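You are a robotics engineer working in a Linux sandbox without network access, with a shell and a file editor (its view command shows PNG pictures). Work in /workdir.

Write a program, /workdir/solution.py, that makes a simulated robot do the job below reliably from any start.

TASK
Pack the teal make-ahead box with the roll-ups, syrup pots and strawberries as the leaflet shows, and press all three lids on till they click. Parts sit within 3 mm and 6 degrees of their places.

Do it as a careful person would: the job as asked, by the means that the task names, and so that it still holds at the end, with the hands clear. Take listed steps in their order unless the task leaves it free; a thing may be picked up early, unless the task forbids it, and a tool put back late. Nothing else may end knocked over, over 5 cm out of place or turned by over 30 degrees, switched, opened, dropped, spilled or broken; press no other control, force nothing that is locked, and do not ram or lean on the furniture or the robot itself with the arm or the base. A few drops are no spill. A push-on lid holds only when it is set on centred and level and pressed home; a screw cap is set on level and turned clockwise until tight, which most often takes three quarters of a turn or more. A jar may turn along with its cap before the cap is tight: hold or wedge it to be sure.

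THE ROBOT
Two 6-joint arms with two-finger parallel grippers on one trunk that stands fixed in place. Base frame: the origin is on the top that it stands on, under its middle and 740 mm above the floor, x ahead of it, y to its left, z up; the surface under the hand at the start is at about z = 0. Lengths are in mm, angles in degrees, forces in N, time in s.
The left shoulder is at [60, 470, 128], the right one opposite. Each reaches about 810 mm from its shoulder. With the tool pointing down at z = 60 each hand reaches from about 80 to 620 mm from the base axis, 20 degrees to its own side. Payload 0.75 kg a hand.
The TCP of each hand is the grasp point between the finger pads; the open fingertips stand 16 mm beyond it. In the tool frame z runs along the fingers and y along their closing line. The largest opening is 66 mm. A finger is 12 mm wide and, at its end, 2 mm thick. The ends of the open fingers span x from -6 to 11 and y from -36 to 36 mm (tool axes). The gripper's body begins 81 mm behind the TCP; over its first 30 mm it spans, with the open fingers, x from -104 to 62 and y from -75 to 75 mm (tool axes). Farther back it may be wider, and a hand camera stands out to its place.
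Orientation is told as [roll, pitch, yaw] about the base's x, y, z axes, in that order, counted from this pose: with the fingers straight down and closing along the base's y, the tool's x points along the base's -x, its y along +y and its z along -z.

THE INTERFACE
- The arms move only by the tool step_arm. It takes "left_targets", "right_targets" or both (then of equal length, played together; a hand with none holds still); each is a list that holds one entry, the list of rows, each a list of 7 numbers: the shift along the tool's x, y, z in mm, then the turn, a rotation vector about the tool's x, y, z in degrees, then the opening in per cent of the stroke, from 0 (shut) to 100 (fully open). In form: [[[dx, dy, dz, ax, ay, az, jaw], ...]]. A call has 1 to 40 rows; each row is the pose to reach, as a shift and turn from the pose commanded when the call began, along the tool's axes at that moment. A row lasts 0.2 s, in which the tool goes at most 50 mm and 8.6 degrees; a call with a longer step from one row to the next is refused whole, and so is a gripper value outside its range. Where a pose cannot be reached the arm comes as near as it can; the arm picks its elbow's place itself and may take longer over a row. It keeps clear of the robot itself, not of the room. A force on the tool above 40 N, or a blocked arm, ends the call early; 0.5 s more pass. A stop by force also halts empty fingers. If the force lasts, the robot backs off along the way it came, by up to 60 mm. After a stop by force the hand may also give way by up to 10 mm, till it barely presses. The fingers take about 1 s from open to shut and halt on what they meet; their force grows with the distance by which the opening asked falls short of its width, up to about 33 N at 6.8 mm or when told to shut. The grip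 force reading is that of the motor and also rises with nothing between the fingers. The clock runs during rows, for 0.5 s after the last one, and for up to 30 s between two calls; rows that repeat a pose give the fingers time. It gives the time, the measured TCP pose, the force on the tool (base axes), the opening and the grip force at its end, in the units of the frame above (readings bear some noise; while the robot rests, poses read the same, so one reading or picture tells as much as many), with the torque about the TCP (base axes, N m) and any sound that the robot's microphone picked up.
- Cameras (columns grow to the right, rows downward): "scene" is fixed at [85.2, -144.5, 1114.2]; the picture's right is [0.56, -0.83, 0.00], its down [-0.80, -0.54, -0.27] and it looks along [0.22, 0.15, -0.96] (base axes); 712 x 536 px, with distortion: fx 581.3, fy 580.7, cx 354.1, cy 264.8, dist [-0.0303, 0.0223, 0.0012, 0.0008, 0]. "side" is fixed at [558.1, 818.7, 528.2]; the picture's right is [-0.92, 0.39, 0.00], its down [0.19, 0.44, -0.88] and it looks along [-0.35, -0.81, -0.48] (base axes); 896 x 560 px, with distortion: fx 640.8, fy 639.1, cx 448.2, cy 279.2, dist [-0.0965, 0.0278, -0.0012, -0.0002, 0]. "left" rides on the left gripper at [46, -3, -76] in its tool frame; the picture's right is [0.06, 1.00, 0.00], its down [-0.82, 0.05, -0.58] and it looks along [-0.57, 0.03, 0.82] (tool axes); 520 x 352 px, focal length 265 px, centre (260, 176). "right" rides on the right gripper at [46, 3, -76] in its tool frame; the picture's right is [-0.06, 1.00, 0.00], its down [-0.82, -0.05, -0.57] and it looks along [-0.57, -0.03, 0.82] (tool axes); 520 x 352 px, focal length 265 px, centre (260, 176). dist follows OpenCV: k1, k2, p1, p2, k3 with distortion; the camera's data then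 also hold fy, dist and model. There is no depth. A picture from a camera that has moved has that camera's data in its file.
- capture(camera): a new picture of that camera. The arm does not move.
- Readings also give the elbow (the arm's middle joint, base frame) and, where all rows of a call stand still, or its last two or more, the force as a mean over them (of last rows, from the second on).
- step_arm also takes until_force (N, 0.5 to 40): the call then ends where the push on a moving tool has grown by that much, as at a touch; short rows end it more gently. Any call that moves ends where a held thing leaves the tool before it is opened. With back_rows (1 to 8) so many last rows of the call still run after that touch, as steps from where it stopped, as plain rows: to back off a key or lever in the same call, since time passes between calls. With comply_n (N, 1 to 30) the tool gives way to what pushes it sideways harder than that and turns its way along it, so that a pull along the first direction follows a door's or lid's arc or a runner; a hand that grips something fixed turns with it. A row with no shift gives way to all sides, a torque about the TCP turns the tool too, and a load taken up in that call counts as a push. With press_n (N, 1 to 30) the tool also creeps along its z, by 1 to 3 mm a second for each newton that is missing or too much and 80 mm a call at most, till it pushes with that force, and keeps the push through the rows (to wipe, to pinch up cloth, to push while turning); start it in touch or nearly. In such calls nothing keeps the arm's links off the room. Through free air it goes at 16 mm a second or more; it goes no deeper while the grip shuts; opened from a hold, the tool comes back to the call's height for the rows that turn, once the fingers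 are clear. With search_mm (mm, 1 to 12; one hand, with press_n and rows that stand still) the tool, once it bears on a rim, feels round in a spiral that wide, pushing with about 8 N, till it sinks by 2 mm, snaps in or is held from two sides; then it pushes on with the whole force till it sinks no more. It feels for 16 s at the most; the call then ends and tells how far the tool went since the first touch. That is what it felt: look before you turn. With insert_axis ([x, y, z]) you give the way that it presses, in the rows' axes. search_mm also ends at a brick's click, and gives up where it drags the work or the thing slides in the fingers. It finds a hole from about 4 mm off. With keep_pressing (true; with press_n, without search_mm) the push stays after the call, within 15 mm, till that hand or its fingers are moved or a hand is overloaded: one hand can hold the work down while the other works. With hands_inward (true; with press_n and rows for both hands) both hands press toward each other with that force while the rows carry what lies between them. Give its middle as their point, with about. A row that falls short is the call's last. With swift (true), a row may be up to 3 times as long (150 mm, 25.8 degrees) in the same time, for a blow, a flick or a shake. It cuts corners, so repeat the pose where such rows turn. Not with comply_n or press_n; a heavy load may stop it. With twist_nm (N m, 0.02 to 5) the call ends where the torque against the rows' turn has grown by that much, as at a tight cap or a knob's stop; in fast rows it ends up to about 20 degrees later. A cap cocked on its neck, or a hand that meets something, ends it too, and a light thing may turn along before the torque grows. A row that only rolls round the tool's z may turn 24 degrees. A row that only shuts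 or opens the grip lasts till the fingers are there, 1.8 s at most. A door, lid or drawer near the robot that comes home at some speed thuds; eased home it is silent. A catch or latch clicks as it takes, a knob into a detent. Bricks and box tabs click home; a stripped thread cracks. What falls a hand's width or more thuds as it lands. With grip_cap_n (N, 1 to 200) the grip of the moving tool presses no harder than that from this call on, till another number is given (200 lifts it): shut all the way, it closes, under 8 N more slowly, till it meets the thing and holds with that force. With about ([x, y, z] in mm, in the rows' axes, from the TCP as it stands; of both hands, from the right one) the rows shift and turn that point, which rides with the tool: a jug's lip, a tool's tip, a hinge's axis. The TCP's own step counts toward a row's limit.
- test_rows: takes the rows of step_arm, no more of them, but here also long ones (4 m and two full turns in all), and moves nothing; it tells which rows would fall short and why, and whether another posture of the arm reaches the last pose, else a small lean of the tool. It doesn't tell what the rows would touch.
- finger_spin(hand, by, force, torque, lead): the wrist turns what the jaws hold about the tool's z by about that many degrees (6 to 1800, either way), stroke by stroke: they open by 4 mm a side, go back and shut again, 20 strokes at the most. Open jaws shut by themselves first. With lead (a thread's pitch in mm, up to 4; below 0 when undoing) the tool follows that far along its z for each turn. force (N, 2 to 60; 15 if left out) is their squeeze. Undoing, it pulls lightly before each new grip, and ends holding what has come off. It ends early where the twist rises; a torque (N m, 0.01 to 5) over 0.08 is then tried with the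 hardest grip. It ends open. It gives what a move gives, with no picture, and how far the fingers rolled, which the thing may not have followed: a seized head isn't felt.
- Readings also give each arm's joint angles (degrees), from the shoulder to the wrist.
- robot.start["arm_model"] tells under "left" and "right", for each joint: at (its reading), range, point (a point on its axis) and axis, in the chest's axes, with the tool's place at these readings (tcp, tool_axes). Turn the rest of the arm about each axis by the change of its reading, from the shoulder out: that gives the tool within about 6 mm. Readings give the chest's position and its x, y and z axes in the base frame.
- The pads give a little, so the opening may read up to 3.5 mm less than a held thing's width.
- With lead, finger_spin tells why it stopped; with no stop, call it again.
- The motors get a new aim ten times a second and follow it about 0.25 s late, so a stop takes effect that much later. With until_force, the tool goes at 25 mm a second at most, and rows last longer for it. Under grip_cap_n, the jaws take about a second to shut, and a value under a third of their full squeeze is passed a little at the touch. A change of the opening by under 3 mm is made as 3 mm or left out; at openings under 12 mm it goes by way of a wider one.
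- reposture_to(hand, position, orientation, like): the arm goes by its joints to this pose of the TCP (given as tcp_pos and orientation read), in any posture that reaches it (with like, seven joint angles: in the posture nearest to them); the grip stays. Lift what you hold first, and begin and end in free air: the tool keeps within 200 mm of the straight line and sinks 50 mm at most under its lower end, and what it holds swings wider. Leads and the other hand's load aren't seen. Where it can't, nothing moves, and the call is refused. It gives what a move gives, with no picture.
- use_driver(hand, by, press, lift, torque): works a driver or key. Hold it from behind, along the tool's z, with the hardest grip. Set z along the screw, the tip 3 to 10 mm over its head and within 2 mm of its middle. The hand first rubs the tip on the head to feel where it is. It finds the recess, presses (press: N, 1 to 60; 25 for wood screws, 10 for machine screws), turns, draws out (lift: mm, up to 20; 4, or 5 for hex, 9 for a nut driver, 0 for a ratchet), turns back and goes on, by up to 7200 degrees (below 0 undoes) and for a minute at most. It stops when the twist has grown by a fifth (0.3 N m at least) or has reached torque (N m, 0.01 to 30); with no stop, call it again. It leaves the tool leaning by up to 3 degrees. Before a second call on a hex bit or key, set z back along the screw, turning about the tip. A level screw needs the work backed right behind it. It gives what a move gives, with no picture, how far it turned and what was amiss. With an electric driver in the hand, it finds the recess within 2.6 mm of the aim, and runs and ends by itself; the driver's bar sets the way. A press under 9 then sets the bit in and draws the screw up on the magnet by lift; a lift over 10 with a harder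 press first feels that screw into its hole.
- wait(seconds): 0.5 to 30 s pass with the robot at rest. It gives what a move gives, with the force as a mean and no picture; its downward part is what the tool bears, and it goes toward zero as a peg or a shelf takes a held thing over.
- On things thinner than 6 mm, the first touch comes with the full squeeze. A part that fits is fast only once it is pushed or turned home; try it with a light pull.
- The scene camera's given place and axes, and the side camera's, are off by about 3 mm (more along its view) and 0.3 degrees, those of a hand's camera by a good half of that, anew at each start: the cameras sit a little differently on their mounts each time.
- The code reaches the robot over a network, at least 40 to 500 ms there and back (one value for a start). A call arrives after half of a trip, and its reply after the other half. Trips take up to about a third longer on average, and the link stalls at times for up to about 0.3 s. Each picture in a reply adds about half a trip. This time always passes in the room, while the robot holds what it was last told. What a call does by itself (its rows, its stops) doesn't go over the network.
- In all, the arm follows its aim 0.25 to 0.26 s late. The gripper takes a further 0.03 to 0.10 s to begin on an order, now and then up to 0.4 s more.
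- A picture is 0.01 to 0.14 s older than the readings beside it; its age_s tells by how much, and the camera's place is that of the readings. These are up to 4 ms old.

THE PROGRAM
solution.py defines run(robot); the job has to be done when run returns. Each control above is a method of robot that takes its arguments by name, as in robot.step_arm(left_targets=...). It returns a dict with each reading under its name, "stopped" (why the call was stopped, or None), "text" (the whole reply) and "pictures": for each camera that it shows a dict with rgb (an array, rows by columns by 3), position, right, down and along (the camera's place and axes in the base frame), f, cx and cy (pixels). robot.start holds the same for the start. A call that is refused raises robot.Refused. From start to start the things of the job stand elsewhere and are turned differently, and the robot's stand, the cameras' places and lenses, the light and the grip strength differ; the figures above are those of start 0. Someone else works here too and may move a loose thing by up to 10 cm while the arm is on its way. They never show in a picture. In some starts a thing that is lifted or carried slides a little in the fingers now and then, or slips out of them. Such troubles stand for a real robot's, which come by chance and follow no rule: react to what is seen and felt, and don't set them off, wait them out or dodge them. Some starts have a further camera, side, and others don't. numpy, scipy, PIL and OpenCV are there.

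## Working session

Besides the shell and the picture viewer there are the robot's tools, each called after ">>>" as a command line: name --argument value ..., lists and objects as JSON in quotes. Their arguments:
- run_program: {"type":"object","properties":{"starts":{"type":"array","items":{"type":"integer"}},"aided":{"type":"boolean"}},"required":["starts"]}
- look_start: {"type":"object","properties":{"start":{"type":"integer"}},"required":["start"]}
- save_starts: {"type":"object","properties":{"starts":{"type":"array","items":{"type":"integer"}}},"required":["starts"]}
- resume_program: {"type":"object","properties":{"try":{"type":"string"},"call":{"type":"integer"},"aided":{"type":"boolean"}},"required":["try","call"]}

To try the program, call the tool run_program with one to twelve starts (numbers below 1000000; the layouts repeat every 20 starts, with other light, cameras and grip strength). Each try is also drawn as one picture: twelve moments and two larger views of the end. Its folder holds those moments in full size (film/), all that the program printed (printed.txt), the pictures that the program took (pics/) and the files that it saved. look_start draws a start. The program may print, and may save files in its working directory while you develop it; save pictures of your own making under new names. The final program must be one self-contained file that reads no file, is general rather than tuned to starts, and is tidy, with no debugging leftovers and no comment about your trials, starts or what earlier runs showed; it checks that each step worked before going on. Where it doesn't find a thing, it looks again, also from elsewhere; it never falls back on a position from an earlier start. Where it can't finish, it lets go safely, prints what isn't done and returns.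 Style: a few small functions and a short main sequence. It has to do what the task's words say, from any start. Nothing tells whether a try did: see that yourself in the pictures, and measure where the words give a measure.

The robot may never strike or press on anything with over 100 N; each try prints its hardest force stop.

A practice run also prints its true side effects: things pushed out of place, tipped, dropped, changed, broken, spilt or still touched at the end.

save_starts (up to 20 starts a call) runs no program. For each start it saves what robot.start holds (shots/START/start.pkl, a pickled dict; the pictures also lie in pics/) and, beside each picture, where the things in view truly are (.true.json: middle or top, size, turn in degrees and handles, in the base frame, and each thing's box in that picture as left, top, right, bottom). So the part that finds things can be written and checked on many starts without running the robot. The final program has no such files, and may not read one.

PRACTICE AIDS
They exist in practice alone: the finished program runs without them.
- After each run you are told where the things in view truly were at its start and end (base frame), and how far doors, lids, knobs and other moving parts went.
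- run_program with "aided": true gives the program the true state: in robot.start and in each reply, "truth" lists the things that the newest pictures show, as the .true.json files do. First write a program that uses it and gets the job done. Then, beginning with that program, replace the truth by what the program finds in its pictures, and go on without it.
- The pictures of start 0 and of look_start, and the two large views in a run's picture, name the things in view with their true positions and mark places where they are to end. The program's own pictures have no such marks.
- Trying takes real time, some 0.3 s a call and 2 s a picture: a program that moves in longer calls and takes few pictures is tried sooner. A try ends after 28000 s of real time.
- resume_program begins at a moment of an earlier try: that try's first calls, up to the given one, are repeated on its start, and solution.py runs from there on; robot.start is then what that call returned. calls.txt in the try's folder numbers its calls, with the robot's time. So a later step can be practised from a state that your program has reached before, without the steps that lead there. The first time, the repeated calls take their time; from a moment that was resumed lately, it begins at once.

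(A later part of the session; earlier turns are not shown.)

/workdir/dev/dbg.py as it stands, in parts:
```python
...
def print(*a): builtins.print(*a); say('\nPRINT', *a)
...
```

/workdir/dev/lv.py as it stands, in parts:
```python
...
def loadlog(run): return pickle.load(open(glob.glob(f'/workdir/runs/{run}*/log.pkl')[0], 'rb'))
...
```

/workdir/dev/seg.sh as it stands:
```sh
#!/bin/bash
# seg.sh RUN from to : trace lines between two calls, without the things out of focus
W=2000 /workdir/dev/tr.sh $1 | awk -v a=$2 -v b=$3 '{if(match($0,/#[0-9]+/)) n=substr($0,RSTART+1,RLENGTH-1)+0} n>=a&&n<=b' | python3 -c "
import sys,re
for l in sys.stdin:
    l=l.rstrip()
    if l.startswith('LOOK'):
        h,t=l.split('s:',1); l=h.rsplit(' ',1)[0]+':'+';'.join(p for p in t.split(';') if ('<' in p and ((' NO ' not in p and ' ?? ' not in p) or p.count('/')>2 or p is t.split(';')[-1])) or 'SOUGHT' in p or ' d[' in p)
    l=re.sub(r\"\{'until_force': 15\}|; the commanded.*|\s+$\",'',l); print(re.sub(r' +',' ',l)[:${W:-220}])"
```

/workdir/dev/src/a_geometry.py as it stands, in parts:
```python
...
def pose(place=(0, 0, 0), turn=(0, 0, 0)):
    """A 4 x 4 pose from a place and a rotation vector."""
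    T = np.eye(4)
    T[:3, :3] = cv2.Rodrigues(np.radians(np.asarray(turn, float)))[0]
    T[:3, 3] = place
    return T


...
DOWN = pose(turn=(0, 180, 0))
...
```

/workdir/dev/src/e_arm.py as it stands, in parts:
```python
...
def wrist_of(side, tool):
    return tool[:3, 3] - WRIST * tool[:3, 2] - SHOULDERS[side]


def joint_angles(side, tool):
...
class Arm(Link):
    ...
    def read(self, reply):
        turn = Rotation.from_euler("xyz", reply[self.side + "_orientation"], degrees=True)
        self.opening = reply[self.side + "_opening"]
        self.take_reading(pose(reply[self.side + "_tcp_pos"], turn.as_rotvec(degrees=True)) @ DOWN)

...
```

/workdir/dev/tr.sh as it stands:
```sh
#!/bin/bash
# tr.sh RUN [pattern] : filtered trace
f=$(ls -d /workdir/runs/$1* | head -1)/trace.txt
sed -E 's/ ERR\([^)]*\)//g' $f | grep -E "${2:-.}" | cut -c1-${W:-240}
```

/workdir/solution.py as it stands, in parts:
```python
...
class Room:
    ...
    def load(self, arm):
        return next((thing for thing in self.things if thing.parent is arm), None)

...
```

```bash
cd /workdir; W=30 dev/tr.sh 026_start14 | grep -n -B1 -A1 -E "^-- (fill (long|short|rack|box lid)|recover)" | head -40; W=210 dev/seg.sh 026_start14 58 112
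```

```text
62-CHECK box True offset [1.13 0.
63:-- fill long divider
64--- approach long divider right
--
105-PRINT Setback: the long divide
106:-- recover
107-  #92 t=166 r (192.6 75.9 81.7
--
147-CHECK long divider True offset
148:-- fill short divider
149--- approach short divider righ
--
194-PRINT Setback: the short divid
195:-- recover
196-  #168 t=287 r (198.4 18.3 77.
--
227-CHECK short divider True offse
228:-- fill rack
229--- approach rack left
--
724-PRINT Setback: stopped in row 
725:-- recover
726-  #589 t=1004 l (251.2 294.7 1
--
769-CHECK strawberry True offset [
770:-- fill box lid
771--- approach box lid right
--
788-PRINT Setback: stopped in row 
789:-- recover
790-  #638 t=1091 r (411.1 -212.9 
LOOK 22 #58 right: box lid d[ 0.7 -1.4 -0.1 -0. -0. -0.9]; long divider <0.75/0.75/3 0.75/0.74/0>
 #59 t=117 r (283.3 -156.5 96.8 | -89.9 tilt 0.1) o66.0 F[-0.3, -1.5, 0.0] g0.1 miss [-1. 0.3 0.8]
LOOK 23 #60 right: long divider <0.84/0.84/2 0.85/0.85/0>
CHECK long divider False offset [246.45 0.59 89.99] tries 0 rel [ 88.3 -230.1 0.6 -0. -0. 90. ]
-- grasp long divider right
 #61 t=120 r (284.5 -155.9 95.4 | -89.9 tilt 0.2) o28.1 F[0.1, -1.2, 0.3] g0.1
 #62 t=122 r (286.0 -154.4 71.4 | -90.0 tilt 0.1) o28.1 F[0.7, 0.3, 0.5] g0.0 miss [ 1.6 2. -0.2]
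LOOK 24 #63 right: long divider <0.86/0.87/2 0.86/0.87/0>
 #64 t=124 r (284.8 -155.1 47.8 | -90.1 tilt 0.0) o28.1 F[0.8, 0.4, 1.7] g0.0 miss [0.5 1. 1.2]
 #65 t=126 r (284.1 -155.1 46.8 | -89.7 tilt 0.1) o11.3 F[0.8, 0.7, 6.2] g30.8 {'grip_cap_n': 200}
 #66 t=128 r (285.2 -152.9 75.4 | -89.7 tilt 0.2) o11.3 F[0.2, -0.6, -1.3] g31.6 miss [1.1 2.1 3.6]
LOOK 25 #67 right: long divider <0.65/0.67/0 0.63/0.64/0>
-- carry long divider right
 #68 t=130 r (285.7 -152.0 126.6 | -89.4 tilt 0.5) o11.3 F[-0.1, 1.0, -2.8] g30.3 miss [0.1 0.9 4. ]
 #69 t=135 r (191.2 72.1 125.2 | 0.1 tilt 0.4) o11.3 F[-0.8, -6.7, -1.0] g30.8 miss [-1. 1.7 3. ]
LOOK 26 #70 right: box <0.95/0.73/8 0.91/0.73/3>; long divider <0.97/0.92/1 0.97/0.93/0>
LOOK 27 #71 left: box <0.59/0.62/4 0.61/0.64/1>; long divider <0.87/0.83/5 0.87/0.83/0>
 #72 t=138 r (191.0 70.2 99.5 | 0.5 tilt 0.7) o11.3 F[1.1, 5.7, -0.4] g30.8 miss [-0.5 0.2 1. ]
 #73 t=140 r (192.7 67.3 84.7 | -0.0 tilt 0.2) o11.3 F[-0.2, 2.2, 6.6] g30.6 miss [ 1.2 -2.7 -3.8]
LOOK 28 #74 right: box <1.00/0.61/1 0.97/0.66/1>; long divider <0.95/0.92/1 0.95/0.91/1>
LOOK 29 #75 left: box <0.63/0.67/1 0.63/0.67/1>; long divider <0.86/0.82/1 0.87/0.82/0>
-- insert long divider right
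 #76 t=142 r (192.1 73.8 90.2 | 0.0 tilt 1.5) o11.3 F[-1.5, -4.4, -1.6] g30.9 miss [0.7 3.6 3.8]
 #77 t=144 r (192.7 74.8 84.9 | 0.1 tilt 1.5) o11.3 F[-0.9, -3.7, 4.5] g30.8 miss [1.3 4.6 6. ]
LOOK 30 #78 right: box <0.99/0.78/2 1.00/0.80/1>; long divider <0.96/0.92/0 0.95/0.91/1>
LOOK 31 #79 left: box <0.63/0.67/1 0.62/0.68/1>; long divider <0.89/0.84/0 0.89/0.84/0>
 #80 t=149 r (192.3 73.3 85.1 | 0.1 tilt 1.8) o11.3 F[0.9, 6.7, 0.2] g31.7 miss [0.5 2.5 6.1]
LOOK 32 #81 right: box <0.99/0.76/0 0.99/0.76/0>; long divider <0.95/0.92/0 0.95/0.91/1>
LOOK 33 #82 left: box <0.64/0.68/1 0.64/0.68/1>; long divider <0.91/0.86/0 0.92/0.87/0>
 #83 t=154 r (192.4 73.7 84.8 | -0.2 tilt 1.3) o11.3 F[0.2, 0.6, 7.6] g30.9 miss [0.6 2.6 5.7]
LOOK 34 #84 right: box <1.00/0.76/0 1.00/0.77/0>; long divider <0.94/0.91/1 0.94/0.89/1>
LOOK 35 #85 left: box <0.64/0.69/1 0.75/0.65/0>; long divider <0.89/0.85/0 0.89/0.86/0>
 #86 t=159 r (192.1 73.9 85.2 | 0.1 tilt 1.6) o11.3 F[0.3, 3.9, 0.5] g30.9 miss [0.1 3. 6.1]
LOOK 36 #87 right: box <0.90/0.77/0 0.90/0.76/0>; long divider <0.55/0.52/5 0.92/0.88/12> d[-0. -0.1 1.9 -0.3 -1.9 -0.9]
LOOK 37 #88 left: box <0.63/0.67/1 0.63/0.67/0>; long divider <0.81/0.77/13 0.90/0.85/1> d[-0.2 -0.1 -2. -0.2 2.2 0.1]
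 #89 t=164 r (192.6 76.2 82.1 | 1.7 tilt 0.9) o11.3 F[0.0, 0.7, 1.1] g30.9 miss [0.5 5.6 2.9]
LOOK 38 #90 right: box <0.62/0.52/0 1.00/0.74/2> d[ 5.5 -0. -0. -0. -0. 0.1]; long divider <0.92/0.87/2 0.92/0.86/2>
LOOK 39 #91 left: box <0.60/0.66/0 0.71/0.68/1>; long divider <0.90/0.86/0 0.90/0.86/0>
PRINT Setback: the long divider does not go in
-- recover
 #92 t=166 r (192.6 75.9 81.7 | 1.7 tilt 0.8) o11.3 F[0.0, 1.4, 0.1] g31.1
 #93 t=168 r (191.7 71.9 153.0 | 1.8 tilt 0.8) o11.3 F[-0.8, -5.8, -2.5] g31.6
-- carry long divider right
 #94 t=170 r (191.7 71.9 153.0 | 1.8 tilt 0.8) o11.3 F[-0.6, -2.1, -0.3] g31.2 miss [0. 0. 0.]
 #95 t=171 r (190.3 64.7 101.9 | 1.5 tilt 2.1) o11.3 F[2.2, 6.5, 0.4] g31.3 miss [ -1.8 -0.4 -20.2]
LOOK 40 #96 right: box <1.00/0.72/3 1.00/0.72/0>; long divider <0.94/0.89/1 0.92/0.87/1>
LOOK 41 #97 left: box <0.61/0.65/0 0.60/0.65/0>; long divider <0.89/0.84/2 0.90/0.85/0>
 #98 t=174 r (192.9 66.6 98.1 | 1.3 tilt 0.9) o11.3 F[1.3, 6.4, 0.6] g31.1 miss [ 0.9 1.6 -0.4]
 #99 t=175 r (192.5 62.9 85.5 | 1.2 tilt 1.2) o11.3 F[1.9, 6.0, -0.5] g31.1 miss [ 0.4 -2. -3. ]
LOOK 42 #100 right: box <1.00/0.68/1 0.94/0.69/1>; long divider <0.95/0.90/1 0.96/0.90/1>
LOOK 43 #101 left: box <0.62/0.67/0 0.73/0.70/1>; long divider <0.89/0.84/0 0.89/0.84/0>
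-- insert long divider right
 #102 t=178 r (192.9 63.3 86.1 | 1.2 tilt 0.9) o11.3 F[0.6, 1.6, -0.4] g30.6 miss [ 0.9 -1.7 -0.4]
 #103 t=180 r (193.4 63.9 83.2 | 1.2 tilt 0.6) o11.3 F[1.7, 3.9, 9.5] g31.5 miss [ 1.3 -1.1 4.2]
LOOK 44 #104 right: box <0.76/0.73/0 0.75/0.73/0>; long divider <0.89/0.85/6 0.95/0.90/4>
LOOK 45 #105 left: box <0.61/0.66/1 0.61/0.67/0>; long divider <0.63/0.62/2 0.86/0.81/1> d[ 0.2 0.1 0. -0. -1.6 0.1]
 #106 t=184 r (193.2 64.1 76.9 | 1.0 tilt 1.0) o11.3 F[0.4, 0.1, 4.7] g30.8 miss [ 1.8 -1.2 -1.8]
LOOK 46 #107 right: box <1.00/0.79/0 1.00/0.79/0>; long divider <0.91/0.88/4 0.95/0.91/3>
LOOK 47 #108 left: box <0.59/0.65/1 0.60/0.67/0>; long divider <0.22/0.25/1 0.89/0.84/5> d[ 2.8 -0.1 0.1 -0.1 -5.7 0.1]
 #109 t=190 r (189.8 63.1 82.3 | 0.2 tilt 6.0) o11.3 F[-0.2, -1.8, -1.1] g30.6 miss [-0.8 -2.3 4.2]
LOOK 48 #110 right: box <0.74/0.56/2 1.00/0.75/0> d[ 2.7 -1.5 0. -0. 0. 0.4]; long divider <0.95/0.91/0 0.96/0.92/0>
LOOK 49 #111 left: box <0.59/0.63/1 0.70/0.68/1>; long divider <0.77/0.74/5 0.90/0.86/1> d[ 0.7 0. -0.1 -0.1 -1.5 0.1]
 #112 t=195 r (188.8 60.3 79.2 | 0.2 tilt 7.5) o11.3 F[0.4, 2.4, -2.3] g30.9 miss [-0.3 -2.3 1.2]
```

```bash
cd /workdir; cat > dev/jl.py <<'EOF'
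"""jl.py RUN side from to : aimed and read joints"""
import sys; a=sys.argv[1:]; sys.argv=['x']; exec(open('/workdir/dev/lv.py').read().split("if __name__")[0])
n=0
for l in loadlog(a[0]):
    if l['kind'] in('step','capture'): n+=1
    if l['kind']=='step': last=l
    if l['kind']=='move' and l['side']==a[1] and int(a[2])<=n<=int(a[3]):
        s=a[1]; r=l['r']; T=pose(r[s+'_tcp_pos'],Rotation.from_euler('xyz',r[s+'_orientation'],degrees=True).as_rotvec(degrees=True))@DOWN
        q=joint_angles(s,T); A=joint_angles(s,l['aim'])
        print(n,'read',q.round(1),'aim-read',(A-q).round(1),'way',l['way'].round(0),'d %.0f/%.0f'%(norm(wrist_of(s,T)),norm(wrist_of(s,l['aim']))),'miss',(l['pose'][:3,3]-l['goal'][:3,3]).round(1) if 'goal' in l else '', 'T' if l.get('opt',{}).get('touch') else '')
EOF
python3 dev/jl.py 026_start14 right 56 130
```

```text
57 read [ 51.7   1.5 104.3  -1.8  73.9 -38.9] aim-read [ 0.1  0.5 -0.5 -0.2  0.5  0.5] way [ 1.  1.  1. -1.  1.  1.] d 417/418 miss [-0.9 -2.2 -2.8] 
59 read [ 55.4   9.6 104.   -1.8  65.6 -35. ] aim-read [-0.1  0.6 -0.8 -0.1 -0.2  0.1] way [ 1.  1. -1. -1. -1.  1.] d 418/421 miss [-1.   0.3  0.8] 
61 read [ 55.3   9.8 103.9  -1.7  65.4 -35.1] aim-read [ 0.1  0.3 -0.7 -0.2 -0.1  0.2] way [ 1.  1. -1. -1. -1.  1.] d 418/421 miss  
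62 read [ 55.4  12.  105.7  -2.   61.4 -34.9] aim-read [ 0.  -0.   0.6 -0.1 -0.3  0.1] way [ 1.  1.  1. -1. -1.  1.] d 411/409 miss [ 1.6  2.  -0.2] 
64 read [ 55.5  14.  107.9  -1.9  57.3 -34.6] aim-read [ 0.   0.3  0.5 -0.  -0.5 -0.3] way [ 1.  1.  1. -0. -1.  0.] d 403/401 miss [0.5 1.  1.2] T
65 read [ 55.5  14.  108.1  -1.8  57.1 -35.1] aim-read [-0.   0.3  0.3 -0.2 -0.3  0.1] way [ 1.  1.  1. -0. -1.  0.] d 402/401 miss  
66 read [ 55.5  11.7 105.3  -1.8  62.1 -35.1] aim-read [-0.  -1.3  0.1 -0.1 -0.5  0.1] way [ 1. -1. -1. -0.  1.  0.] d 413/413 miss [1.1 2.1 3.6] T
68 read [ 55.6   8.1  99.8  -1.8  70.8 -35.3] aim-read [ 0.  -0.9 -0.4 -0.2 -0.1  0.3] way [ 1. -1. -1. -1.  1.  0.] d 434/435 miss [0.1 0.9 4. ] T
69 read [  77.1   47.2   36.    -1.5   96.2 -103. ] aim-read [-0.1 -0.7  1.3  0.1 -1.1 -0.5] way [ 1.  1. -1.  1.  1. -1.] d 592/590 miss [-1.   1.7  3. ] 
72 read [  77.1   45.    45.2   -1.9   88.5 -103.6] aim-read [-0.1 -1.8 -0.1  0.1  0.   0.1] way [ 0. -1.  1. -0. -1. -1.] d 579/580 miss [-0.5  0.2  1. ] 
73 read [  76.9   45.    48.    -1.9   86.3 -103.3] aim-read [ 0.1  0.4 -1.1  0.3  0.4  0.2] way [-1.  1.  1.  1. -1.  1.] d 575/577 miss [ 1.2 -2.7 -3.8] 
76 read [  77.    45.4   46.3   -1.7   86.2 -103.2] aim-read [ 0.   0.1  0.   0.2  0.1 -0. ] way [ 1.  1. -1.  1. -1.  0.] d 578/578 miss [0.7 3.6 3.8] T
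77 read [  77.    45.8   46.5   -1.7   85.5 -103.4] aim-read [ 0.1 -0.2  1.9  0.1 -0.6 -0.1] way [ 1.  1.  1.  1. -1. -1.] d 577/574 miss [1.3 4.6 6. ] T
80 read [  77.    45.1   47.9   -1.7   84.7 -103.3] aim-read [ 0.  -1.4  0.1  0.2  0.6  0.1] way [ 1. -1.  1.  1. -0.  1.] d 575/575 miss [0.5 2.5 6.1] T
83 read [  77.    45.7   46.7   -1.8   85.7 -103. ] aim-read [-0.   0.1  1.2  0.3 -0.2 -0.2] way [1. 1. 1. 1. 1. 1.] d 577/575 miss [0.6 2.6 5.7] T
86 read [  77.1   45.4   47.3   -2.    85.1 -103.2] aim-read [-0.1 -1.   0.7  0.4  0.4 -0.1] way [ 1. -0.  1.  1.  1.  1.] d 576/575 miss [0.1 3.  6.1] T
89 read [  77.1   47.    44.9   -1.9   86.6 -104.8] aim-read [-0.1 -0.5  1.   0.3  0.1  0.3] way [-0.  1. -1.  1.  1.  1.] d 580/578 miss [0.5 5.6 2.9] T
92 read [  77.1   47.    45.    -1.9   86.6 -104.8] aim-read [-0.1 -0.6  1.   0.3  0.1  0.3] way [-0.  1. -1.  1.  1.  1.] d 580/578 miss  
93 read [  77.1   48.7   28.1   -1.8  101.8 -104.8] aim-read [ 0.1  0.1 -0.   0.2  0.4  0. ] way [-0.  1. -1.  1.  1.  1.] d 599/599 miss  
94 read [  77.1   48.7   28.1   -1.8  101.8 -104.8] aim-read [-0.  -2.1 -0.7  0.2  0.2  0.2] way [-0. -1. -1.  1.  1.  1.] d 599/600 miss [0. 0. 0.] T
95 read [  77.    46.5   42.1   -1.8   92.8 -104.7] aim-read [-0.2 -3.5 -1.1  0.2  0.8  0.2] way [-1. -1.  1.  1. -1.  1.] d 584/586 miss [ -1.8  -0.4 -20.2] 
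98 read [  76.8   45.7   44.3   -1.7   90.1 -104.7] aim-read [ 0.  -3.   1.7  0.1 -1.1  0.3] way [-1. -1.  1.  1. -1.  1.] d 581/578 miss [ 0.9  1.6 -0.4] 
99 read [  76.8   45.    48.    -1.8   87.5 -104.6] aim-read [ 0.1 -2.2 -0.2  0.  -0.4  0.2] way [-0. -1.  1.  0. -1.  1.] d 575/575 miss [ 0.4 -2.  -3. ] 
102 read [  76.7   44.9   48.    -1.8   87.3 -104.7] aim-read [ 0.1 -2.  -0.   0.2 -0.5  0.2] way [ 1. -1.  1.  1. -1.  1.] d 575/575 miss [ 0.9 -1.7 -0.4] T
103 read [  76.6   44.2   49.8   -1.6   85.3 -104.8] aim-read [ 0.3  0.3 -0.7  0.   0.2  0.4] way [ 1.  0.  1.  1. -1.  1.] d 572/573 miss [ 1.3 -1.1  4.2] T
106 read [  77.2   44.9   49.7   -3.1   85.2 -103.9] aim-read [ 0.2 -0.1  0.1  0.3 -0.2  0.6] way [ 1.  1.  1.  1. -0.  1.] d 572/572 miss [ 1.8 -1.2 -1.8] T
109 read [  79.3   43.    52.4   -8.2   83.3 -100.5] aim-read [ 0.1 -1.4 -0.3 -0.  -0.3  0.3] way [ 1. -1.  1.  1.  1.  1.] d 567/568 miss [-0.8 -2.3  4.2] T
112 read [ 79.9  42.   55.   -9.7  81.5 -99.5] aim-read [ 0.1 -1.3 -1.   0.1  0.6  0. ] way [ 1. -1.  1.  1.  1.  1.] d 562/564 miss [-0.3 -2.3  1.2] T
115 read [ 80.3  43.2  55.4 -10.5  80.9 -99.1] aim-read [ 0.  -0.5  0.3 -0.2 -0.7  0.4] way [ 1.  1.  1. -1. -1.  1.] d 561/561 miss [-0.3 -1.5 -5.1] T
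116 read [ 80.3  43.1  56.2 -10.6  79.7 -98.8] aim-read [ 0.  -2.3  0.4 -0.1 -0.6  0.3] way [ 1. -1.  1. -1. -1.  1.] d 560/559 miss [ 0.2 -0.6 -1.3] T
117 read [ 80.3  43.2  57.1 -10.6  78.6 -98.7] aim-read [ 0.  -2.   0.3  0.1 -0.6  0.3] way [ 1. -1.  1. -0. -1.  1.] d 558/557 miss [ 0.1 -0.6  0.8] T
118 read [ 80.2  43.5  58.3 -10.4  77.1 -98.6] aim-read [ 0.1  0.1 -0.2 -0.1 -0.2  0.4] way [ 1.  1.  1.  1. -1.  1.] d 555/556 miss [-0.1 -1.5 -2.2] T
119 read [ 80.3  43.5  58.7 -10.7  76.6 -98.5] aim-read [-0.   0.4  0.  -0.1 -0.6  0.4] way [ 1.  1.  1. -1. -1.  1.] d 555/555 miss [-0.5 -1.3  2.3] T
120 read [ 80.3  43.7  59.9 -10.7  75.6 -98.4] aim-read [-0.   0.2 -1.2 -0.1  0.4  0.3] way [ 1.  1.  1. -1. -1.  1.] d 552/555 miss  
121 read [ 81.2  41.4  53.  -10.6  84.9 -99.1] aim-read [ 0.1 -2.1 -0.7  0.2  0.1  0.1] way [ 1. -1. -1.  1.  1. -1.] d 566/567 miss [ 0.4 -0.4 -0.5] T
122 read [ 44.9  -2.3 102.2  28.6  68.9 -73.5] aim-read [ 0.3 -1.4  0.5  0.4 -1.   0.3] way [-1. -1.  1.  1. -1.  1.] d 425/423 miss [ 1.4 -1.8 -0.4] 
129 read [ 60.9   3.  101.9  -2.5  74.5 -29.1] aim-read [-0.1  0.1  0.2  0.   0.4 -0. ] way [ 1.  1.  1. -1.  1.  1.] d 426/425 miss [ 0.7  1.2 -1.8] 
```

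```bash
cd /workdir; grep -l "reposture" -r dev runs/*/solution.py | head; grep -l "test_rows" -r dev runs/*/solution.py | head; grep -h -o "stopped in row[^]]*" runs/026_start14/trace.txt | head -3; python3 - <<'EOF'
import pickle
log=pickle.load(open('/workdir/runs/026_start14/log.pkl','rb'))
s=[l for l in log if l['kind']=='step']
print(s[40]['r']['text']); print([k for k in s[40]['r']])
for l in s:
    if l['r']['stopped']: print(l['r']['text']); break
EOF
```

```text
dev/exlib.py
runs/006_start12/solution.py
runs/007_start13/solution.py
runs/008_start13/solution.py
dev/reachmap.py
runs/011_start0/solution.py
runs/011_start1/solution.py
runs/012_start0/solution.py
runs/013_start11/solution.py
stopped in row 6 (left hand): the held thing left the tool; the commanded pose is now the measured one ['stopped in row 6 (left hand): the held thing left the tool; the commanded pose is now the measured one'
stopped in row 6 (left hand): the held thing left the tool; the commanded pose is now the measured one
stopped in row 5 (right hand): the held thing left the tool; the commanded pose is now the measured one ['stopped in row 5 (right hand): the held thing left the tool; the commanded pose is now the measured one'
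clock: 130.3
left_tcp_pos: [269.8, 266.4, 212.2]
left_orientation: [0.5, -31.1, -111.7]
left_contact_force: [1.4, -1.6, -1.0]
left_torque: [0.05, -0.06, 0.04]
left_opening: 65.5
left_grasp_force: 0.0
left_joint angles: [23.5, -16.3, 0.0, 115.8, 31.5, 80.5, -93.4]
left_elbow: [35.1, 481.1, 433.0]
right_tcp_pos: [286.0, -151.0, 124.6]
right_orientation: [-2.1, 0.0, 91.4]
right_contact_force: [-0.1, 1.0, -2.8]
right_torque: [0.06, -0.06, -0.03]
right_opening: 11.3
right_grasp_force: 30.3
right_joint angles: [55.6, 8.1, 0.0, 99.8, -1.8, 70.9, -35.3]
right_elbow: [117.0, -385.9, 417.0]
right joints allow a turn about the tool's z of: [210.0, -140.0]
chest position: [-0.0, -0.0, 128.0]
chest axes: [[1.0, 0.0, 0.0], [0.0, 1.0, 0.0], [0.0, 0.0, 1.0]]
['stopped', 'text', 'clock', 'left_tcp_pos', 'left_orientation', 'left_contact_force', 'left_torque', 'left_opening', 'left_grasp_force', 'left_joint angles', 'left_elbow', 'right_tcp_pos', 'right_orientation', 'right_contact_force', 'right_torque', 'right_opening', 'right_grasp_force', 'right_joint angles', 'right_elbow', "right joints allow a turn about the tool's z of", 'chest position', 'chest axes', 'truth', 'pictures']
clock: 1002.6
left_tcp_pos: [252.5, 295.5, 101.7]
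left_orientation: [-1.9, 0.4, -158.8]
left_contact_force: [0.1, 0.9, -1.1]
left_torque: [0.0, -0.08, -0.01]
left_opening: 12.2
left_grasp_force: 0.0
left_joint angles: [43.2, -11.9, 0.0, 128.2, -1.3, 65.4, -115.1]
left_elbow: [57.1, 473.0, 434.0]
right_tcp_pos: [226.6, -154.4, 206.5]
right_orientation: [-1.7, -29.7, 111.5]
right_contact_force: [0.8, 0.7, 0.4]
right_torque: [-0.06, 0.02, 0.03]
right_opening: 66.0
right_grasp_force: 0.1
right_joint angles: [48.3, -10.9, 0.0, 111.3, 27.9, 66.3, -71.2]
right_elbow: [61.1, -469.0, 434.0]
left joints allow a turn about the tool's z of: [60.0, -290.0]
chest position: [-0.0, -0.0, 128.0]
chest axes: [[1.0, 0.0, 0.0], [0.0, 1.0, 0.0], [0.0, 0.0, 1.0]]
stopped in row 6 (left hand): the held thing left the tool; the commanded pose is now the measured one
```

```bash
cd /workdir; cat dev/exlib.py; cat runs/006_start12/printed.txt | head -80; cat dev/settle.py
```

```text
import numpy as np, pickle, time
from scipy.spatial.transform import Rotation as Rot
R0 = np.diag([-1., 1., -1.])
def rpy(o): return Rot.from_euler('xyz', o, degrees=True).as_matrix() @ R0
SH = {'left': np.array([60., 470, 128]), 'right': np.array([60., -470, 128])}
def ik(side, p, R):
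    w = np.array(p, float) - 199.8 * R[:, 2] - SH[side]
    q1 = np.arctan2(w[1], w[0]); r = np.hypot(w[0], w[1]); d = np.linalg.norm(w)
    a, b, off = np.hypot(59.55, 300), 300., np.arctan2(59.55, 300)
    c = (d * d - a * a - b * b) / (2 * a * b)
    if c > 1: return None, d
    e = np.arccos(c)
    q2 = np.arctan2(r, w[2]) - np.arctan2(b * np.sin(e), a + b * np.cos(e)) - off
    q4 = e + off
    M = Rot.from_euler('ZY', [q1, q2 + q4]).as_matrix().T @ R
    q5, q6, q7 = Rot.from_matrix(M).as_euler('ZYZ')
    return np.degrees([q1, q2, q4, q5, q6, q7]), d
LOG = []
class Arm:
    def __init__(s, robot, side):
        s.robot, s.side = robot, side
        s.r = robot.start
        s.p, s.R = s.pos(), s.rot()
        s.jaw = min(100, 100 * s.r[s.side + '_opening'] / 66)
    def pos(s): return np.array(s.r[s.side + '_tcp_pos'])
    def rot(s): return rpy(s.r[s.side + '_orientation'])
    def rows(s, p, R, jaw, step=40, turn=8):
        d = s.R.T @ (p - s.p); w = Rot.from_matrix(s.R.T @ R).as_rotvec(degrees=True)
        n = int(max(1, np.ceil(np.linalg.norm(d) / step), np.ceil(np.linalg.norm(w) / turn)))
        return [[*(d * k / n), *(w * k / n), jaw] for k in range(1, n + 1)]
    def go(s, p=None, o=None, jaw=None, step=40, hold=0, tag='', **kw):
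        p = s.p if p is None else np.array(p, float); R = s.R if o is None else (rpy(o) if np.ndim(o) == 1 else o)
        q, d = ik(s.side, p, R)
        if q is None or d > 602 or q[4] > 125:
            print('UNREACHABLE', s.side, p, o, d, q); return None
        if jaw is not None: s.jaw = jaw
        rows = s.rows(p, R, s.jaw, step); rows += rows[-1:] * hold
        s.r = s.robot.step_arm(**{s.side + '_targets': [[[float(v) for v in r] for r in rows]]}, **kw)
        s.p, s.R = p, R
        LOG.append(dict(kind='go', side=s.side, tag=tag, p=p, R=R, r=s.r))
        e = Rot.from_matrix(s.rot() @ R.T).as_rotvec(degrees=True)
        extra = [l for l in s.r['text'].split('\n') if not l.startswith(('left_', 'right_', 'chest', 'clock', 'left joints', 'right joints'))]
        print(tag, s.side, 't', s.r['clock'], 'cmd', p.round(1), 'err', (s.pos() - p).round(1), e.round(1), 'F', s.r[s.side + '_contact_force'], 'open', s.r[s.side + '_opening'], s.r[s.side + '_grasp_force'], extra)
        if s.r['stopped'] or 'out of reach' in s.r['text']: s.p, s.R = s.pos(), s.rot()
        return s.r
    def snap(s, tag='', cam=None):
        r = s.robot.capture(camera=cam or s.side)
        LOG.append(dict(kind='snap', side=s.side, tag=tag, p=s.p, R=s.R, r=r, last=s.r))
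        return r
def save(): pickle.dump(LOG, open('log.pkl', 'wb'))
def fk(side, q):
    R = np.eye(3); p = SH[side].copy()
    for a, ax, off in zip(q, 'zyyzyz', [(0, 0, 0), (59.55, 0, 300), (0, 0, 300), (0, 0, 0), (0, 0, 199.8), (0, 0, 0)]):
        R = R @ Rot.from_euler(ax, a, degrees=True).as_matrix(); p = p + R @ off
    return p, R
def sync(A, p, o):
    A.r = A.robot.reposture_to(hand=A.side, position=[float(v) for v in p], orientation=[float(v) for v in o]); A.p, A.R = np.array(p, float), rpy(o)
    print('sync', A.r['clock'], A.pos(), A.r[A.side + '_orientation'], A.r[A.side + '_joint angles'], A.r['stopped'], A.r['text'].split('\n')[-4:-2])
sync 1.2 [351.7 399.3 215.1] [0.4, 1.2, 0.0] [13.6, -10.3, 0.0, 103.9, 0.0, 87.7, 13.6] None ['right_joint angles: [62.0, 28.8, 0.0, 44.0, 0.1, 108.2, 61.8]', 'right_elbow: [151.9, -296.0, 362.2]']
sync 3.1 [ 330.2 -198.3  209.5] [-1.3, 1.2, 0.0] [45.2, 5.8, 0.0, 86.4, 0.0, 89.6, 45.1] None ['right_joint angles: [45.2, 5.8, 0.0, 86.4, 0.0, 89.6, 45.1]', 'right_elbow: [123.0, -407.0, 421.2]']
 right t 5.0 cmd [ 170. -150.  200.] err [-0.4  1.4 -5.7] [-1.6  0.4  0.2] F [0.6, 2.7, -0.3] open 66.0 0.1 []
 right t 8.2 cmd [ 170. -150.   70.] err [ 0.1  0.1 -1.2] [-0.5  0.2 -0. ] F [0.7, -0.1, 1.0] open 66.0 0.0 []
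 right t 10.1 cmd [ 170. -150.   70.] err [ 0.  -0.1 -1.7] [-0.5  0.2 -0. ] F [-0.3, -0.9, 1.4] open 66.0 0.2 []
 right t 12.7 cmd [ 170. -150.   70.] err [ 0.2 -0.5 -2.6] [-0.5  0.1 -0.1] F [0.5, 0.3, 0.9] open 50.0 0.0 []
 right t 15.3 cmd [ 170. -150.   70.] err [-0.2 -0.7 -2.9] [-0.5  0.2 -0.1] F [-0.2, -1.3, 0.6] open 33.0 0.1 []
 right t 17.9 cmd [ 170. -150.   70.] err [ 0.1 -0.9 -3.1] [-0.6  0.1 -0.1] F [-0.1, -0.8, 0.6] open 16.0 0.1 []
 right t 20.8 cmd [ 170. -150.   70.] err [-0.3 -1.  -3.4] [-0.6  0.2 -0. ] F [-0.2, -0.3, 0.3] open 6.0 0.2 []
 right t 23.2 cmd [ 170. -150.   70.] err [ 0.  -1.2 -3.6] [-0.7  0.1 -0.1] F [0.0, 0.1, 1.3] open 0.0 26.2 []
 right t 26.1 cmd [ 170. -150.   70.] err [-0.7 -1.6 -3.7] [-0.8  0.2 -0. ] F [-0.6, -0.8, 0.1] open 26.0 0.1 []
 right t 28.9 cmd [ 170. -150.   70.] err [-0.3 -0.8 -3.8] [-0.6  0.2 -0. ] F [0.8, 1.2, 0.9] open 66.0 0.1 []
 right t 31.1 cmd [ 170. -150.  200.] err [ -0.2  -0.6 -13.1] [-1.7  0.5 -0. ] F [0.5, 1.2, -0.9] open 66.0 0.0 []
 right t 34.4 cmd [ 300. -300.  200.] err [-2.6  0.1 -6.5] [-0.8  1.2  0.3] F [-0.5, 0.9, -0.8] open 66.0 0.1 []
 left t 37.1 cmd [150. 150. 200.] err [-0.7  5.4 -6.4] [ 1.   0.4 -0.2] F [-1.7, 2.5, -0.6] open 66.0 0.1 []
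 left t 40.3 cmd [150. 150.  70.] err [ 0.8  0.  -1.1] [0.1 0.2 0.1] F [0.8, -1.1, 1.2] open 66.0 0.1 []
 left t 42.2 cmd [150. 150.  70.] err [ 0.8  0.6 -2. ] [0.2 0.2 0.1] F [-0.3, 0.8, -0.1] open 66.0 0.1 []
 left t 45.2 cmd [150. 150.  70.] err [ 0.4  1.8 -3.3] [0.6 0.4 0.1] F [-0.2, 0.8, -0.1] open 50.0 0.1 []
 left t 48.0 cmd [150. 150.  70.] err [ 1.3  2.  -3.3] [0.8 0.1 0.2] F [-0.1, 0.6, 0.5] open 33.0 0.1 []
 left t 50.6 cmd [150. 150.  70.] err [ 1.6  0.9 -3.7] [0.5 0.  0.2] F [0.3, -0.5, 1.9] open 16.0 0.1 []
 left t 53.3 cmd [150. 150.  70.] err [ 1.5  1.1 -4. ] [0.5 0.1 0.2] F [0.2, 1.1, 0.2] open 6.0 0.0 []
 left t 55.9 cmd [150. 150.  70.] err [ 1.4  1.2 -4.1] [0.6 0.1 0.2] F [0.0, 1.0, -0.7] open 0.0 26.3 []
 left t 58.7 cmd [150. 150.  70.] err [ 1.4  1.5 -4.1] [0.6 0.1 0.2] F [0.1, 0.0, -0.3] open 26.0 0.0 []
 left t 61.8 cmd [150. 150.  70.] err [ 1.2  1.9 -4.2] [0.7 0.2 0.2] F [0.2, 0.4, 0.5] open 66.0 0.0 []
 left t 64.0 cmd [150. 150. 200.] err [ -1.    2.4 -14.2] [2.1 0.5 0.1] F [-0.5, 0.1, -0.9] open 66.0 0.0 []
 left t 67.4 cmd [300. 300. 200.] err [-2.3 -0.1 -6.8] [ 0.7  0.9 -0.3] F [-1.4, 0.5, -1.8] open 66.0 0.0 []
 right t 69.7 cmd [270. -30. 200.] err [-2.9 -3.2 -6.7] [-1.   0.5  0.2] F [-1.1, -2.6, -1.1] open 66.0 0.0 []
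 right t 71.5 cmd [270. -30. 110.] err [ 0.   0.5 -3.1] [-0.6  0.3  0. ] F [-0.5, 0.1, 1.9] open 66.0 0.1 []
fric right t 72.6 cmd [272.9 -28.3 120.4] err [ -0.8  -1.6 -12. ] [-1.3  1.1  0.2] F [-1.1, -2.2, -1.1] open 66.0 0.1 []
fric right t 74.0 cmd [265.1 -30.8 104.8] err [ 1.8  0.  -1.8] [-0.4 -0.  -0.1] F [0.9, 0.3, 0.6] open 66.0 0.0 []
fric right t 75.0 cmd [266.7 -33.6 116.7] err [  2.9  -1.3 -15.7] [-1.8  1.  -0.2] F [1.0, 3.5, -0.3] open 66.0 0.1 []
fric right t 76.3 cmd [275.8 -28.5 117.5] err [ -0.7  -3.1 -10.7] [-1.6  1.   0.2] F [-0.1, -2.0, -1.8] open 66.0 0.0 []
fric right t 77.3 cmd [263.1 -34.  106.3] err [  2.5  -2.4 -10.2] [-1.3  0.5 -0. ] F [0.0, 3.2, 0.5] open 66.0 0.0 []
fric right t 78.6 cmd [268.5 -25.1 116.8] err [  0.4  -6.2 -15.1] [-2.1  1.2 -0.2] F [-0.1, 0.0, -1.1] open 66.0 0.1 []
fric right t 79.7 cmd [268.6 -35.6  96.8] err [ 0.1 -1.6 -1.3] [-0.3  0.2 -0.1] F [-0.3, 0.0, 0.8] open 66.0 0.1 []
fric right t 81.0 cmd [268.1 -25.6 114.7] err [ -1.   -5.4 -16. ] [-2.2  1.   0.1] F [0.5, -0.2, -0.8] open 66.0 0.0 []
fric right t 82.0 cmd [272.8 -38.1  99.8] err [-3.2 -1.1 -4.7] [-0.5  0.4 -0.2] F [0.0, 1.1, 0.2] open 66.0 0.0 []
fric right t 83.3 cmd [270.8 -27.5 117.8] err [ -1.7  -5.9 -18.8] [-2.7  1.2 -0.2] F [0.0, 0.1, -1.6] open 66.0 0.0 []
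fric right t 84.4 cmd [272.9 -24.9 121.4] err [ -2.1  -4.8 -17.5] [-2.3  1.3 -0. ] F [0.7, 0.9, -1.1] open 66.0 0.1 []
fric right t 85.7 cmd [275.3 -32.4 102.6] err [-2.8 -0.5 -2.9] [-0.1  0.4  0.3] F [0.6, -0.5, 1.1] open 66.0 0.0 []
fric right t 86.9 cmd [270.5 -31.6 100.7] err [ 0.8 -3.1 -3.5] [-0.5 -0.   0.1] F [0.8, 0.1, 0.7] open 66.0 0.0 []
fric right t 88.2 cmd [264.6 -30.7 107.6] err [ -0.6  -2.1 -13.3] [-1.5  0.6 -0.1] F [2.1, 3.0, 0.0] open 66.0 0.1 []
fric right t 89.2 cmd [268.2 -28.9 102.6] err [-2.7 -2.7 -8.4] [-1.3  0.2  0.4] F [0.1, 0.2, -0.5] open 66.0 0.0 []
fric right t 90.5 cmd [264.4 -25.8 106.4] err [-2.7 -3.9 -6.2] [-0.9  0.3 -0. ] F [-1.1, -2.7, -0.4] open 66.0 0.1 []
fric right t 91.6 cmd [269.2 -34.7  95.7] err [-1.8 -0.8 -2.2] [-0.5  0.2 -0.2] F [0.3, 0.3, 1.2] open 66.0 0.1 []
fric right t 92.8 cmd [268.1 -26.3 104.2] err [-1.1 -4.2 -7.2] [-1.1  0.9 -0.2] F [-1.6, -2.7, -0.6] open 66.0 0.1 []
fric right t 93.9 cmd [275.8 -36.1 103.9] err [ 0.6 -0.4 -7. ] [-0.7  0.7  0. ] F [-0.2, 0.3, -0.9] open 66.0 0.0 []
fric right t 95.2 cmd [267.3 -36.5 104.6] err [  1.6  -1.6 -12. ] [-1.3  0.8 -0.1] F [1.4, 1.6, 0.5] open 66.0 0.1 []
fric right t 96.3 cmd [269.6 -33.5 105.7] err [ -1.2  -2.3 -14.1] [-2.1  0.6  0.2] F [1.0, 1.8, -0.6] open 66.0 0.1 []
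fric right t 97.5 cmd [269.2 -25.7 120.3] err [ -1.4  -5.2 -20.1] [-2.4  1.2 -0. ] F [1.3, 0.3, -1.7] open 66.0 0.1 []
fric right t 98.6 cmd [267.7 -28.9 111.4] err [ -0.3  -2.7 -10.6] [-1.2  0.3  0.3] F [0.6, 1.2, 0.6] open 66.0 0.0 []
fric right t 99.9 cmd [264.  -30.4 112. ] err [  0.8  -2.3 -12.2] [-1.3  0.7 -0.1] F [0.9, 2.8, 0.6] open 66.0 0.1 []
fric right t 101.0 cmd [271.1 -24.8 107.2] err [-2.  -4.7 -7.5] [-1.4  0.4  0.3] F [-0.3, -2.6, 0.4] open 66.0 0.0 []
fric right t 102.2 cmd [276.3 -26.2 118.1] err [ -2.7  -3.  -18.4] [-2.   1.2 -0. ] F [0.6, 2.7, -0.7] open 66.0 0.0 []
fric right t 103.3 cmd [267.4 -31.9 113.1] err [ -0.1  -0.9 -16.7] [-1.6  1.1 -0.1] F [1.4, 3.7, -1.3] open 66.0 0.1 []
fric right t 104.6 cmd [270.5 -32.3  96.9] err [-1.2 -1.7 -5.8] [-0.7  0.3  0.1] F [-1.3, 0.1, 0.9] open 66.0 0.0 []
fric right t 105.7 cmd [264.7 -24.2 111.7] err [  1.2  -4.  -16.2] [-2.   0.7 -0.3] F [-0.6, -0.6, -1.3] open 66.0 0.1 []
fric right t 107.0 cmd [261.5 -31.6 101.7] err [ 1.2 -0.6 -6.1] [-0.7  0.3 -0. ] F [0.0, 0.0, 0.9] open 66.0 0.0 []
fric right t 108.0 cmd [266.6 -25.7 119.6] err [ -1.2  -3.9 -22.3] [-2.5  1.4  0.1] F [1.5, 1.5, -1.2] open 66.0 0.1 []
fric right t 109.4 cmd [270.9 -29.3 100.8] err [-1.5 -2.  -8.2] [-0.8  0.6  0.5] F [1.2, 1.2, 0.7] open 66.0 0.0 []
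fric right t 110.5 cmd [268.7 -31.  112.4] err [  0.4  -2.1 -16.8] [-1.8  1.  -0. ] F [1.6, 5.0, 0.5] open 66.0 0.0 []
fric right t 111.8 cmd [267.8 -28.2 110.4] err [-1.  -3.  -9.1] [-1.   0.7 -0.2] F [-1.1, -2.8, -0.5] open 66.0 0.1 []
fric right t 113.0 cmd [269.7 -35.5 102.3] err [-2.6  0.  -6. ] [-0.6  0.5  0.3] F [0.9, 1.9, 1.0] open 66.0 0.1 []
fric right t 114.3 cmd [274.9 -24.  117.8] err [ -0.9  -5.  -13.5] [-2.2  0.6  0.2] F [-0.4, -1.1, -0.9] open 66.0 0.1 []
fric right t 115.4 cmd [261.8 -34.2 105.6] err [ 1.7 -1.3 -9.4] [-0.8  0.2 -0.3] F [0.6, 2.0, -0.5] open 66.0 0.0 []
fric right t 116.7 cmd [271.5 -34.8 114.2] err [ -1.9  -4.1 -18. ] [-2.5  1.3  0.2] F [0.4, 2.0, -1.1] open 66.0 0.0 []
fric right t 117.8 cmd [267.7 -31.3 111.1] err [ -1.3  -4.9 -14.8] [-1.8  1.2  0.1] F [-0.2, 0.5, -0.9] open 66.0 0.0 []
fric right t 119.1 cmd [273.3 -28.  112.2] err [ -2.8  -5.1 -11.5] [-1.6  0.8  0.3] F [-1.1, -1.3, -0.7] open 66.0 0.1 []
 right t 120.6 cmd [270. -30. 200.] err [ -1.   -0.4 -20.5] [-2.   1.2 -0.6] F [0.4, 1.5, -1.8] open 66.0 0.1 []
 right t 123.0 cmd [ 350. -300.  200.] err [-1.3 -0.1 -7.2] [-0.5  1.3 -0.3] F [2.4, 0.7, 1.5] open 66.0 0.1 []
 left t 125.5 cmd [270.  20. 200.] err [ -1.3   0.5 -10.1] [ 1.   0.5 -0.1] F [-1.2, 3.4, -1.1] open 66.0 0.0 []
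 left t 127.4 cmd [270.  20. 110.] err [-0.4 -2.6 -4.1] [ 0.4  0.2 -0. ] F [1.4, 0.0, 0.3] open 66.0 0.0 []
fric left t 128.6 cmd [264.4  23.9  96.8] err [ 0.7 -1.4 -3.8] [-0.   0.   0.4] F [0.2, -0.3, -0.5] open 66.0 0.1 []
fric left t 129.9 cmd [275.7  17.1 106.8] err [ -6.5   3.  -12. ] [ 1.5  0.9 -0.4] F [-1.2, 3.0, -0.9] open 66.0 0.2 []
fric left t 131.0 cmd [273.   24.4 104.4] err [ -2.7  -1.6 -10.2] [ 0.6  0.2 -0.4] F [1.8, -2.6, 0.1] open 66.0 0.1 []
fric left t 132.2 cmd [268.5  25.4 100.4] err [-0.1  1.1 -9.4] [1.  0.2 0.3] F [1.8, -1.8, 0.1] open 66.0 0.0 []
fric left t 133.4 cmd [266.4  18.  111.2] err [ -1.6   4.6 -20. ] [2.6 1.  0.1] F [1.3, -2.1, 0.1] open 66.0 0.1 []
fric left t 134.7 cmd [274.1  20.6 107.1] err [ -4.2   2.2 -10.7] [1.3 0.8 0.2] F [-1.0, 2.7, -2.1] open 66.0 0.0 []
fric left t 135.7 cmd [274.   27.4 105.7] err [ -3.1   0.4 -17.4] [ 1.6  0.9 -0.1] F [1.9, -4.6, -0.9] open 66.0 0.1 []
fric left t 137.0 cmd [274.1  24.6 106. ] err [ -2.    3.2 -17.7] [ 2.1  0.8 -0.2] F [0.3, -1.7, 0.2] open 66.0 0.1 []
import sys,re,glob
for pat in sys.argv[1:]:
  for d in sorted(glob.glob(f'/workdir/runs/{pat}*/trace.txt')):
    L=open(d).read().split('\n'); out=[]
    for i,l in enumerate(L):
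        if l.startswith('-- let_go') and any(k in l for k in('rack ','roll-up ','strawberry ')):
            j=i-1; m=[]
            while L[j].startswith('  #'): m.insert(0,L[j].split('miss')[-1].strip()); j-=1
            while not L[j].startswith('  #'): j-=1
            if m: out.append(l.split()[2][:5]+' '+L[j].split('miss')[-1].strip()+' -> '+' '.join(m))
    print(d.split('/')[-2]); print('\n'.join('   '+re.sub(' +',' ',o) for o in out))
```

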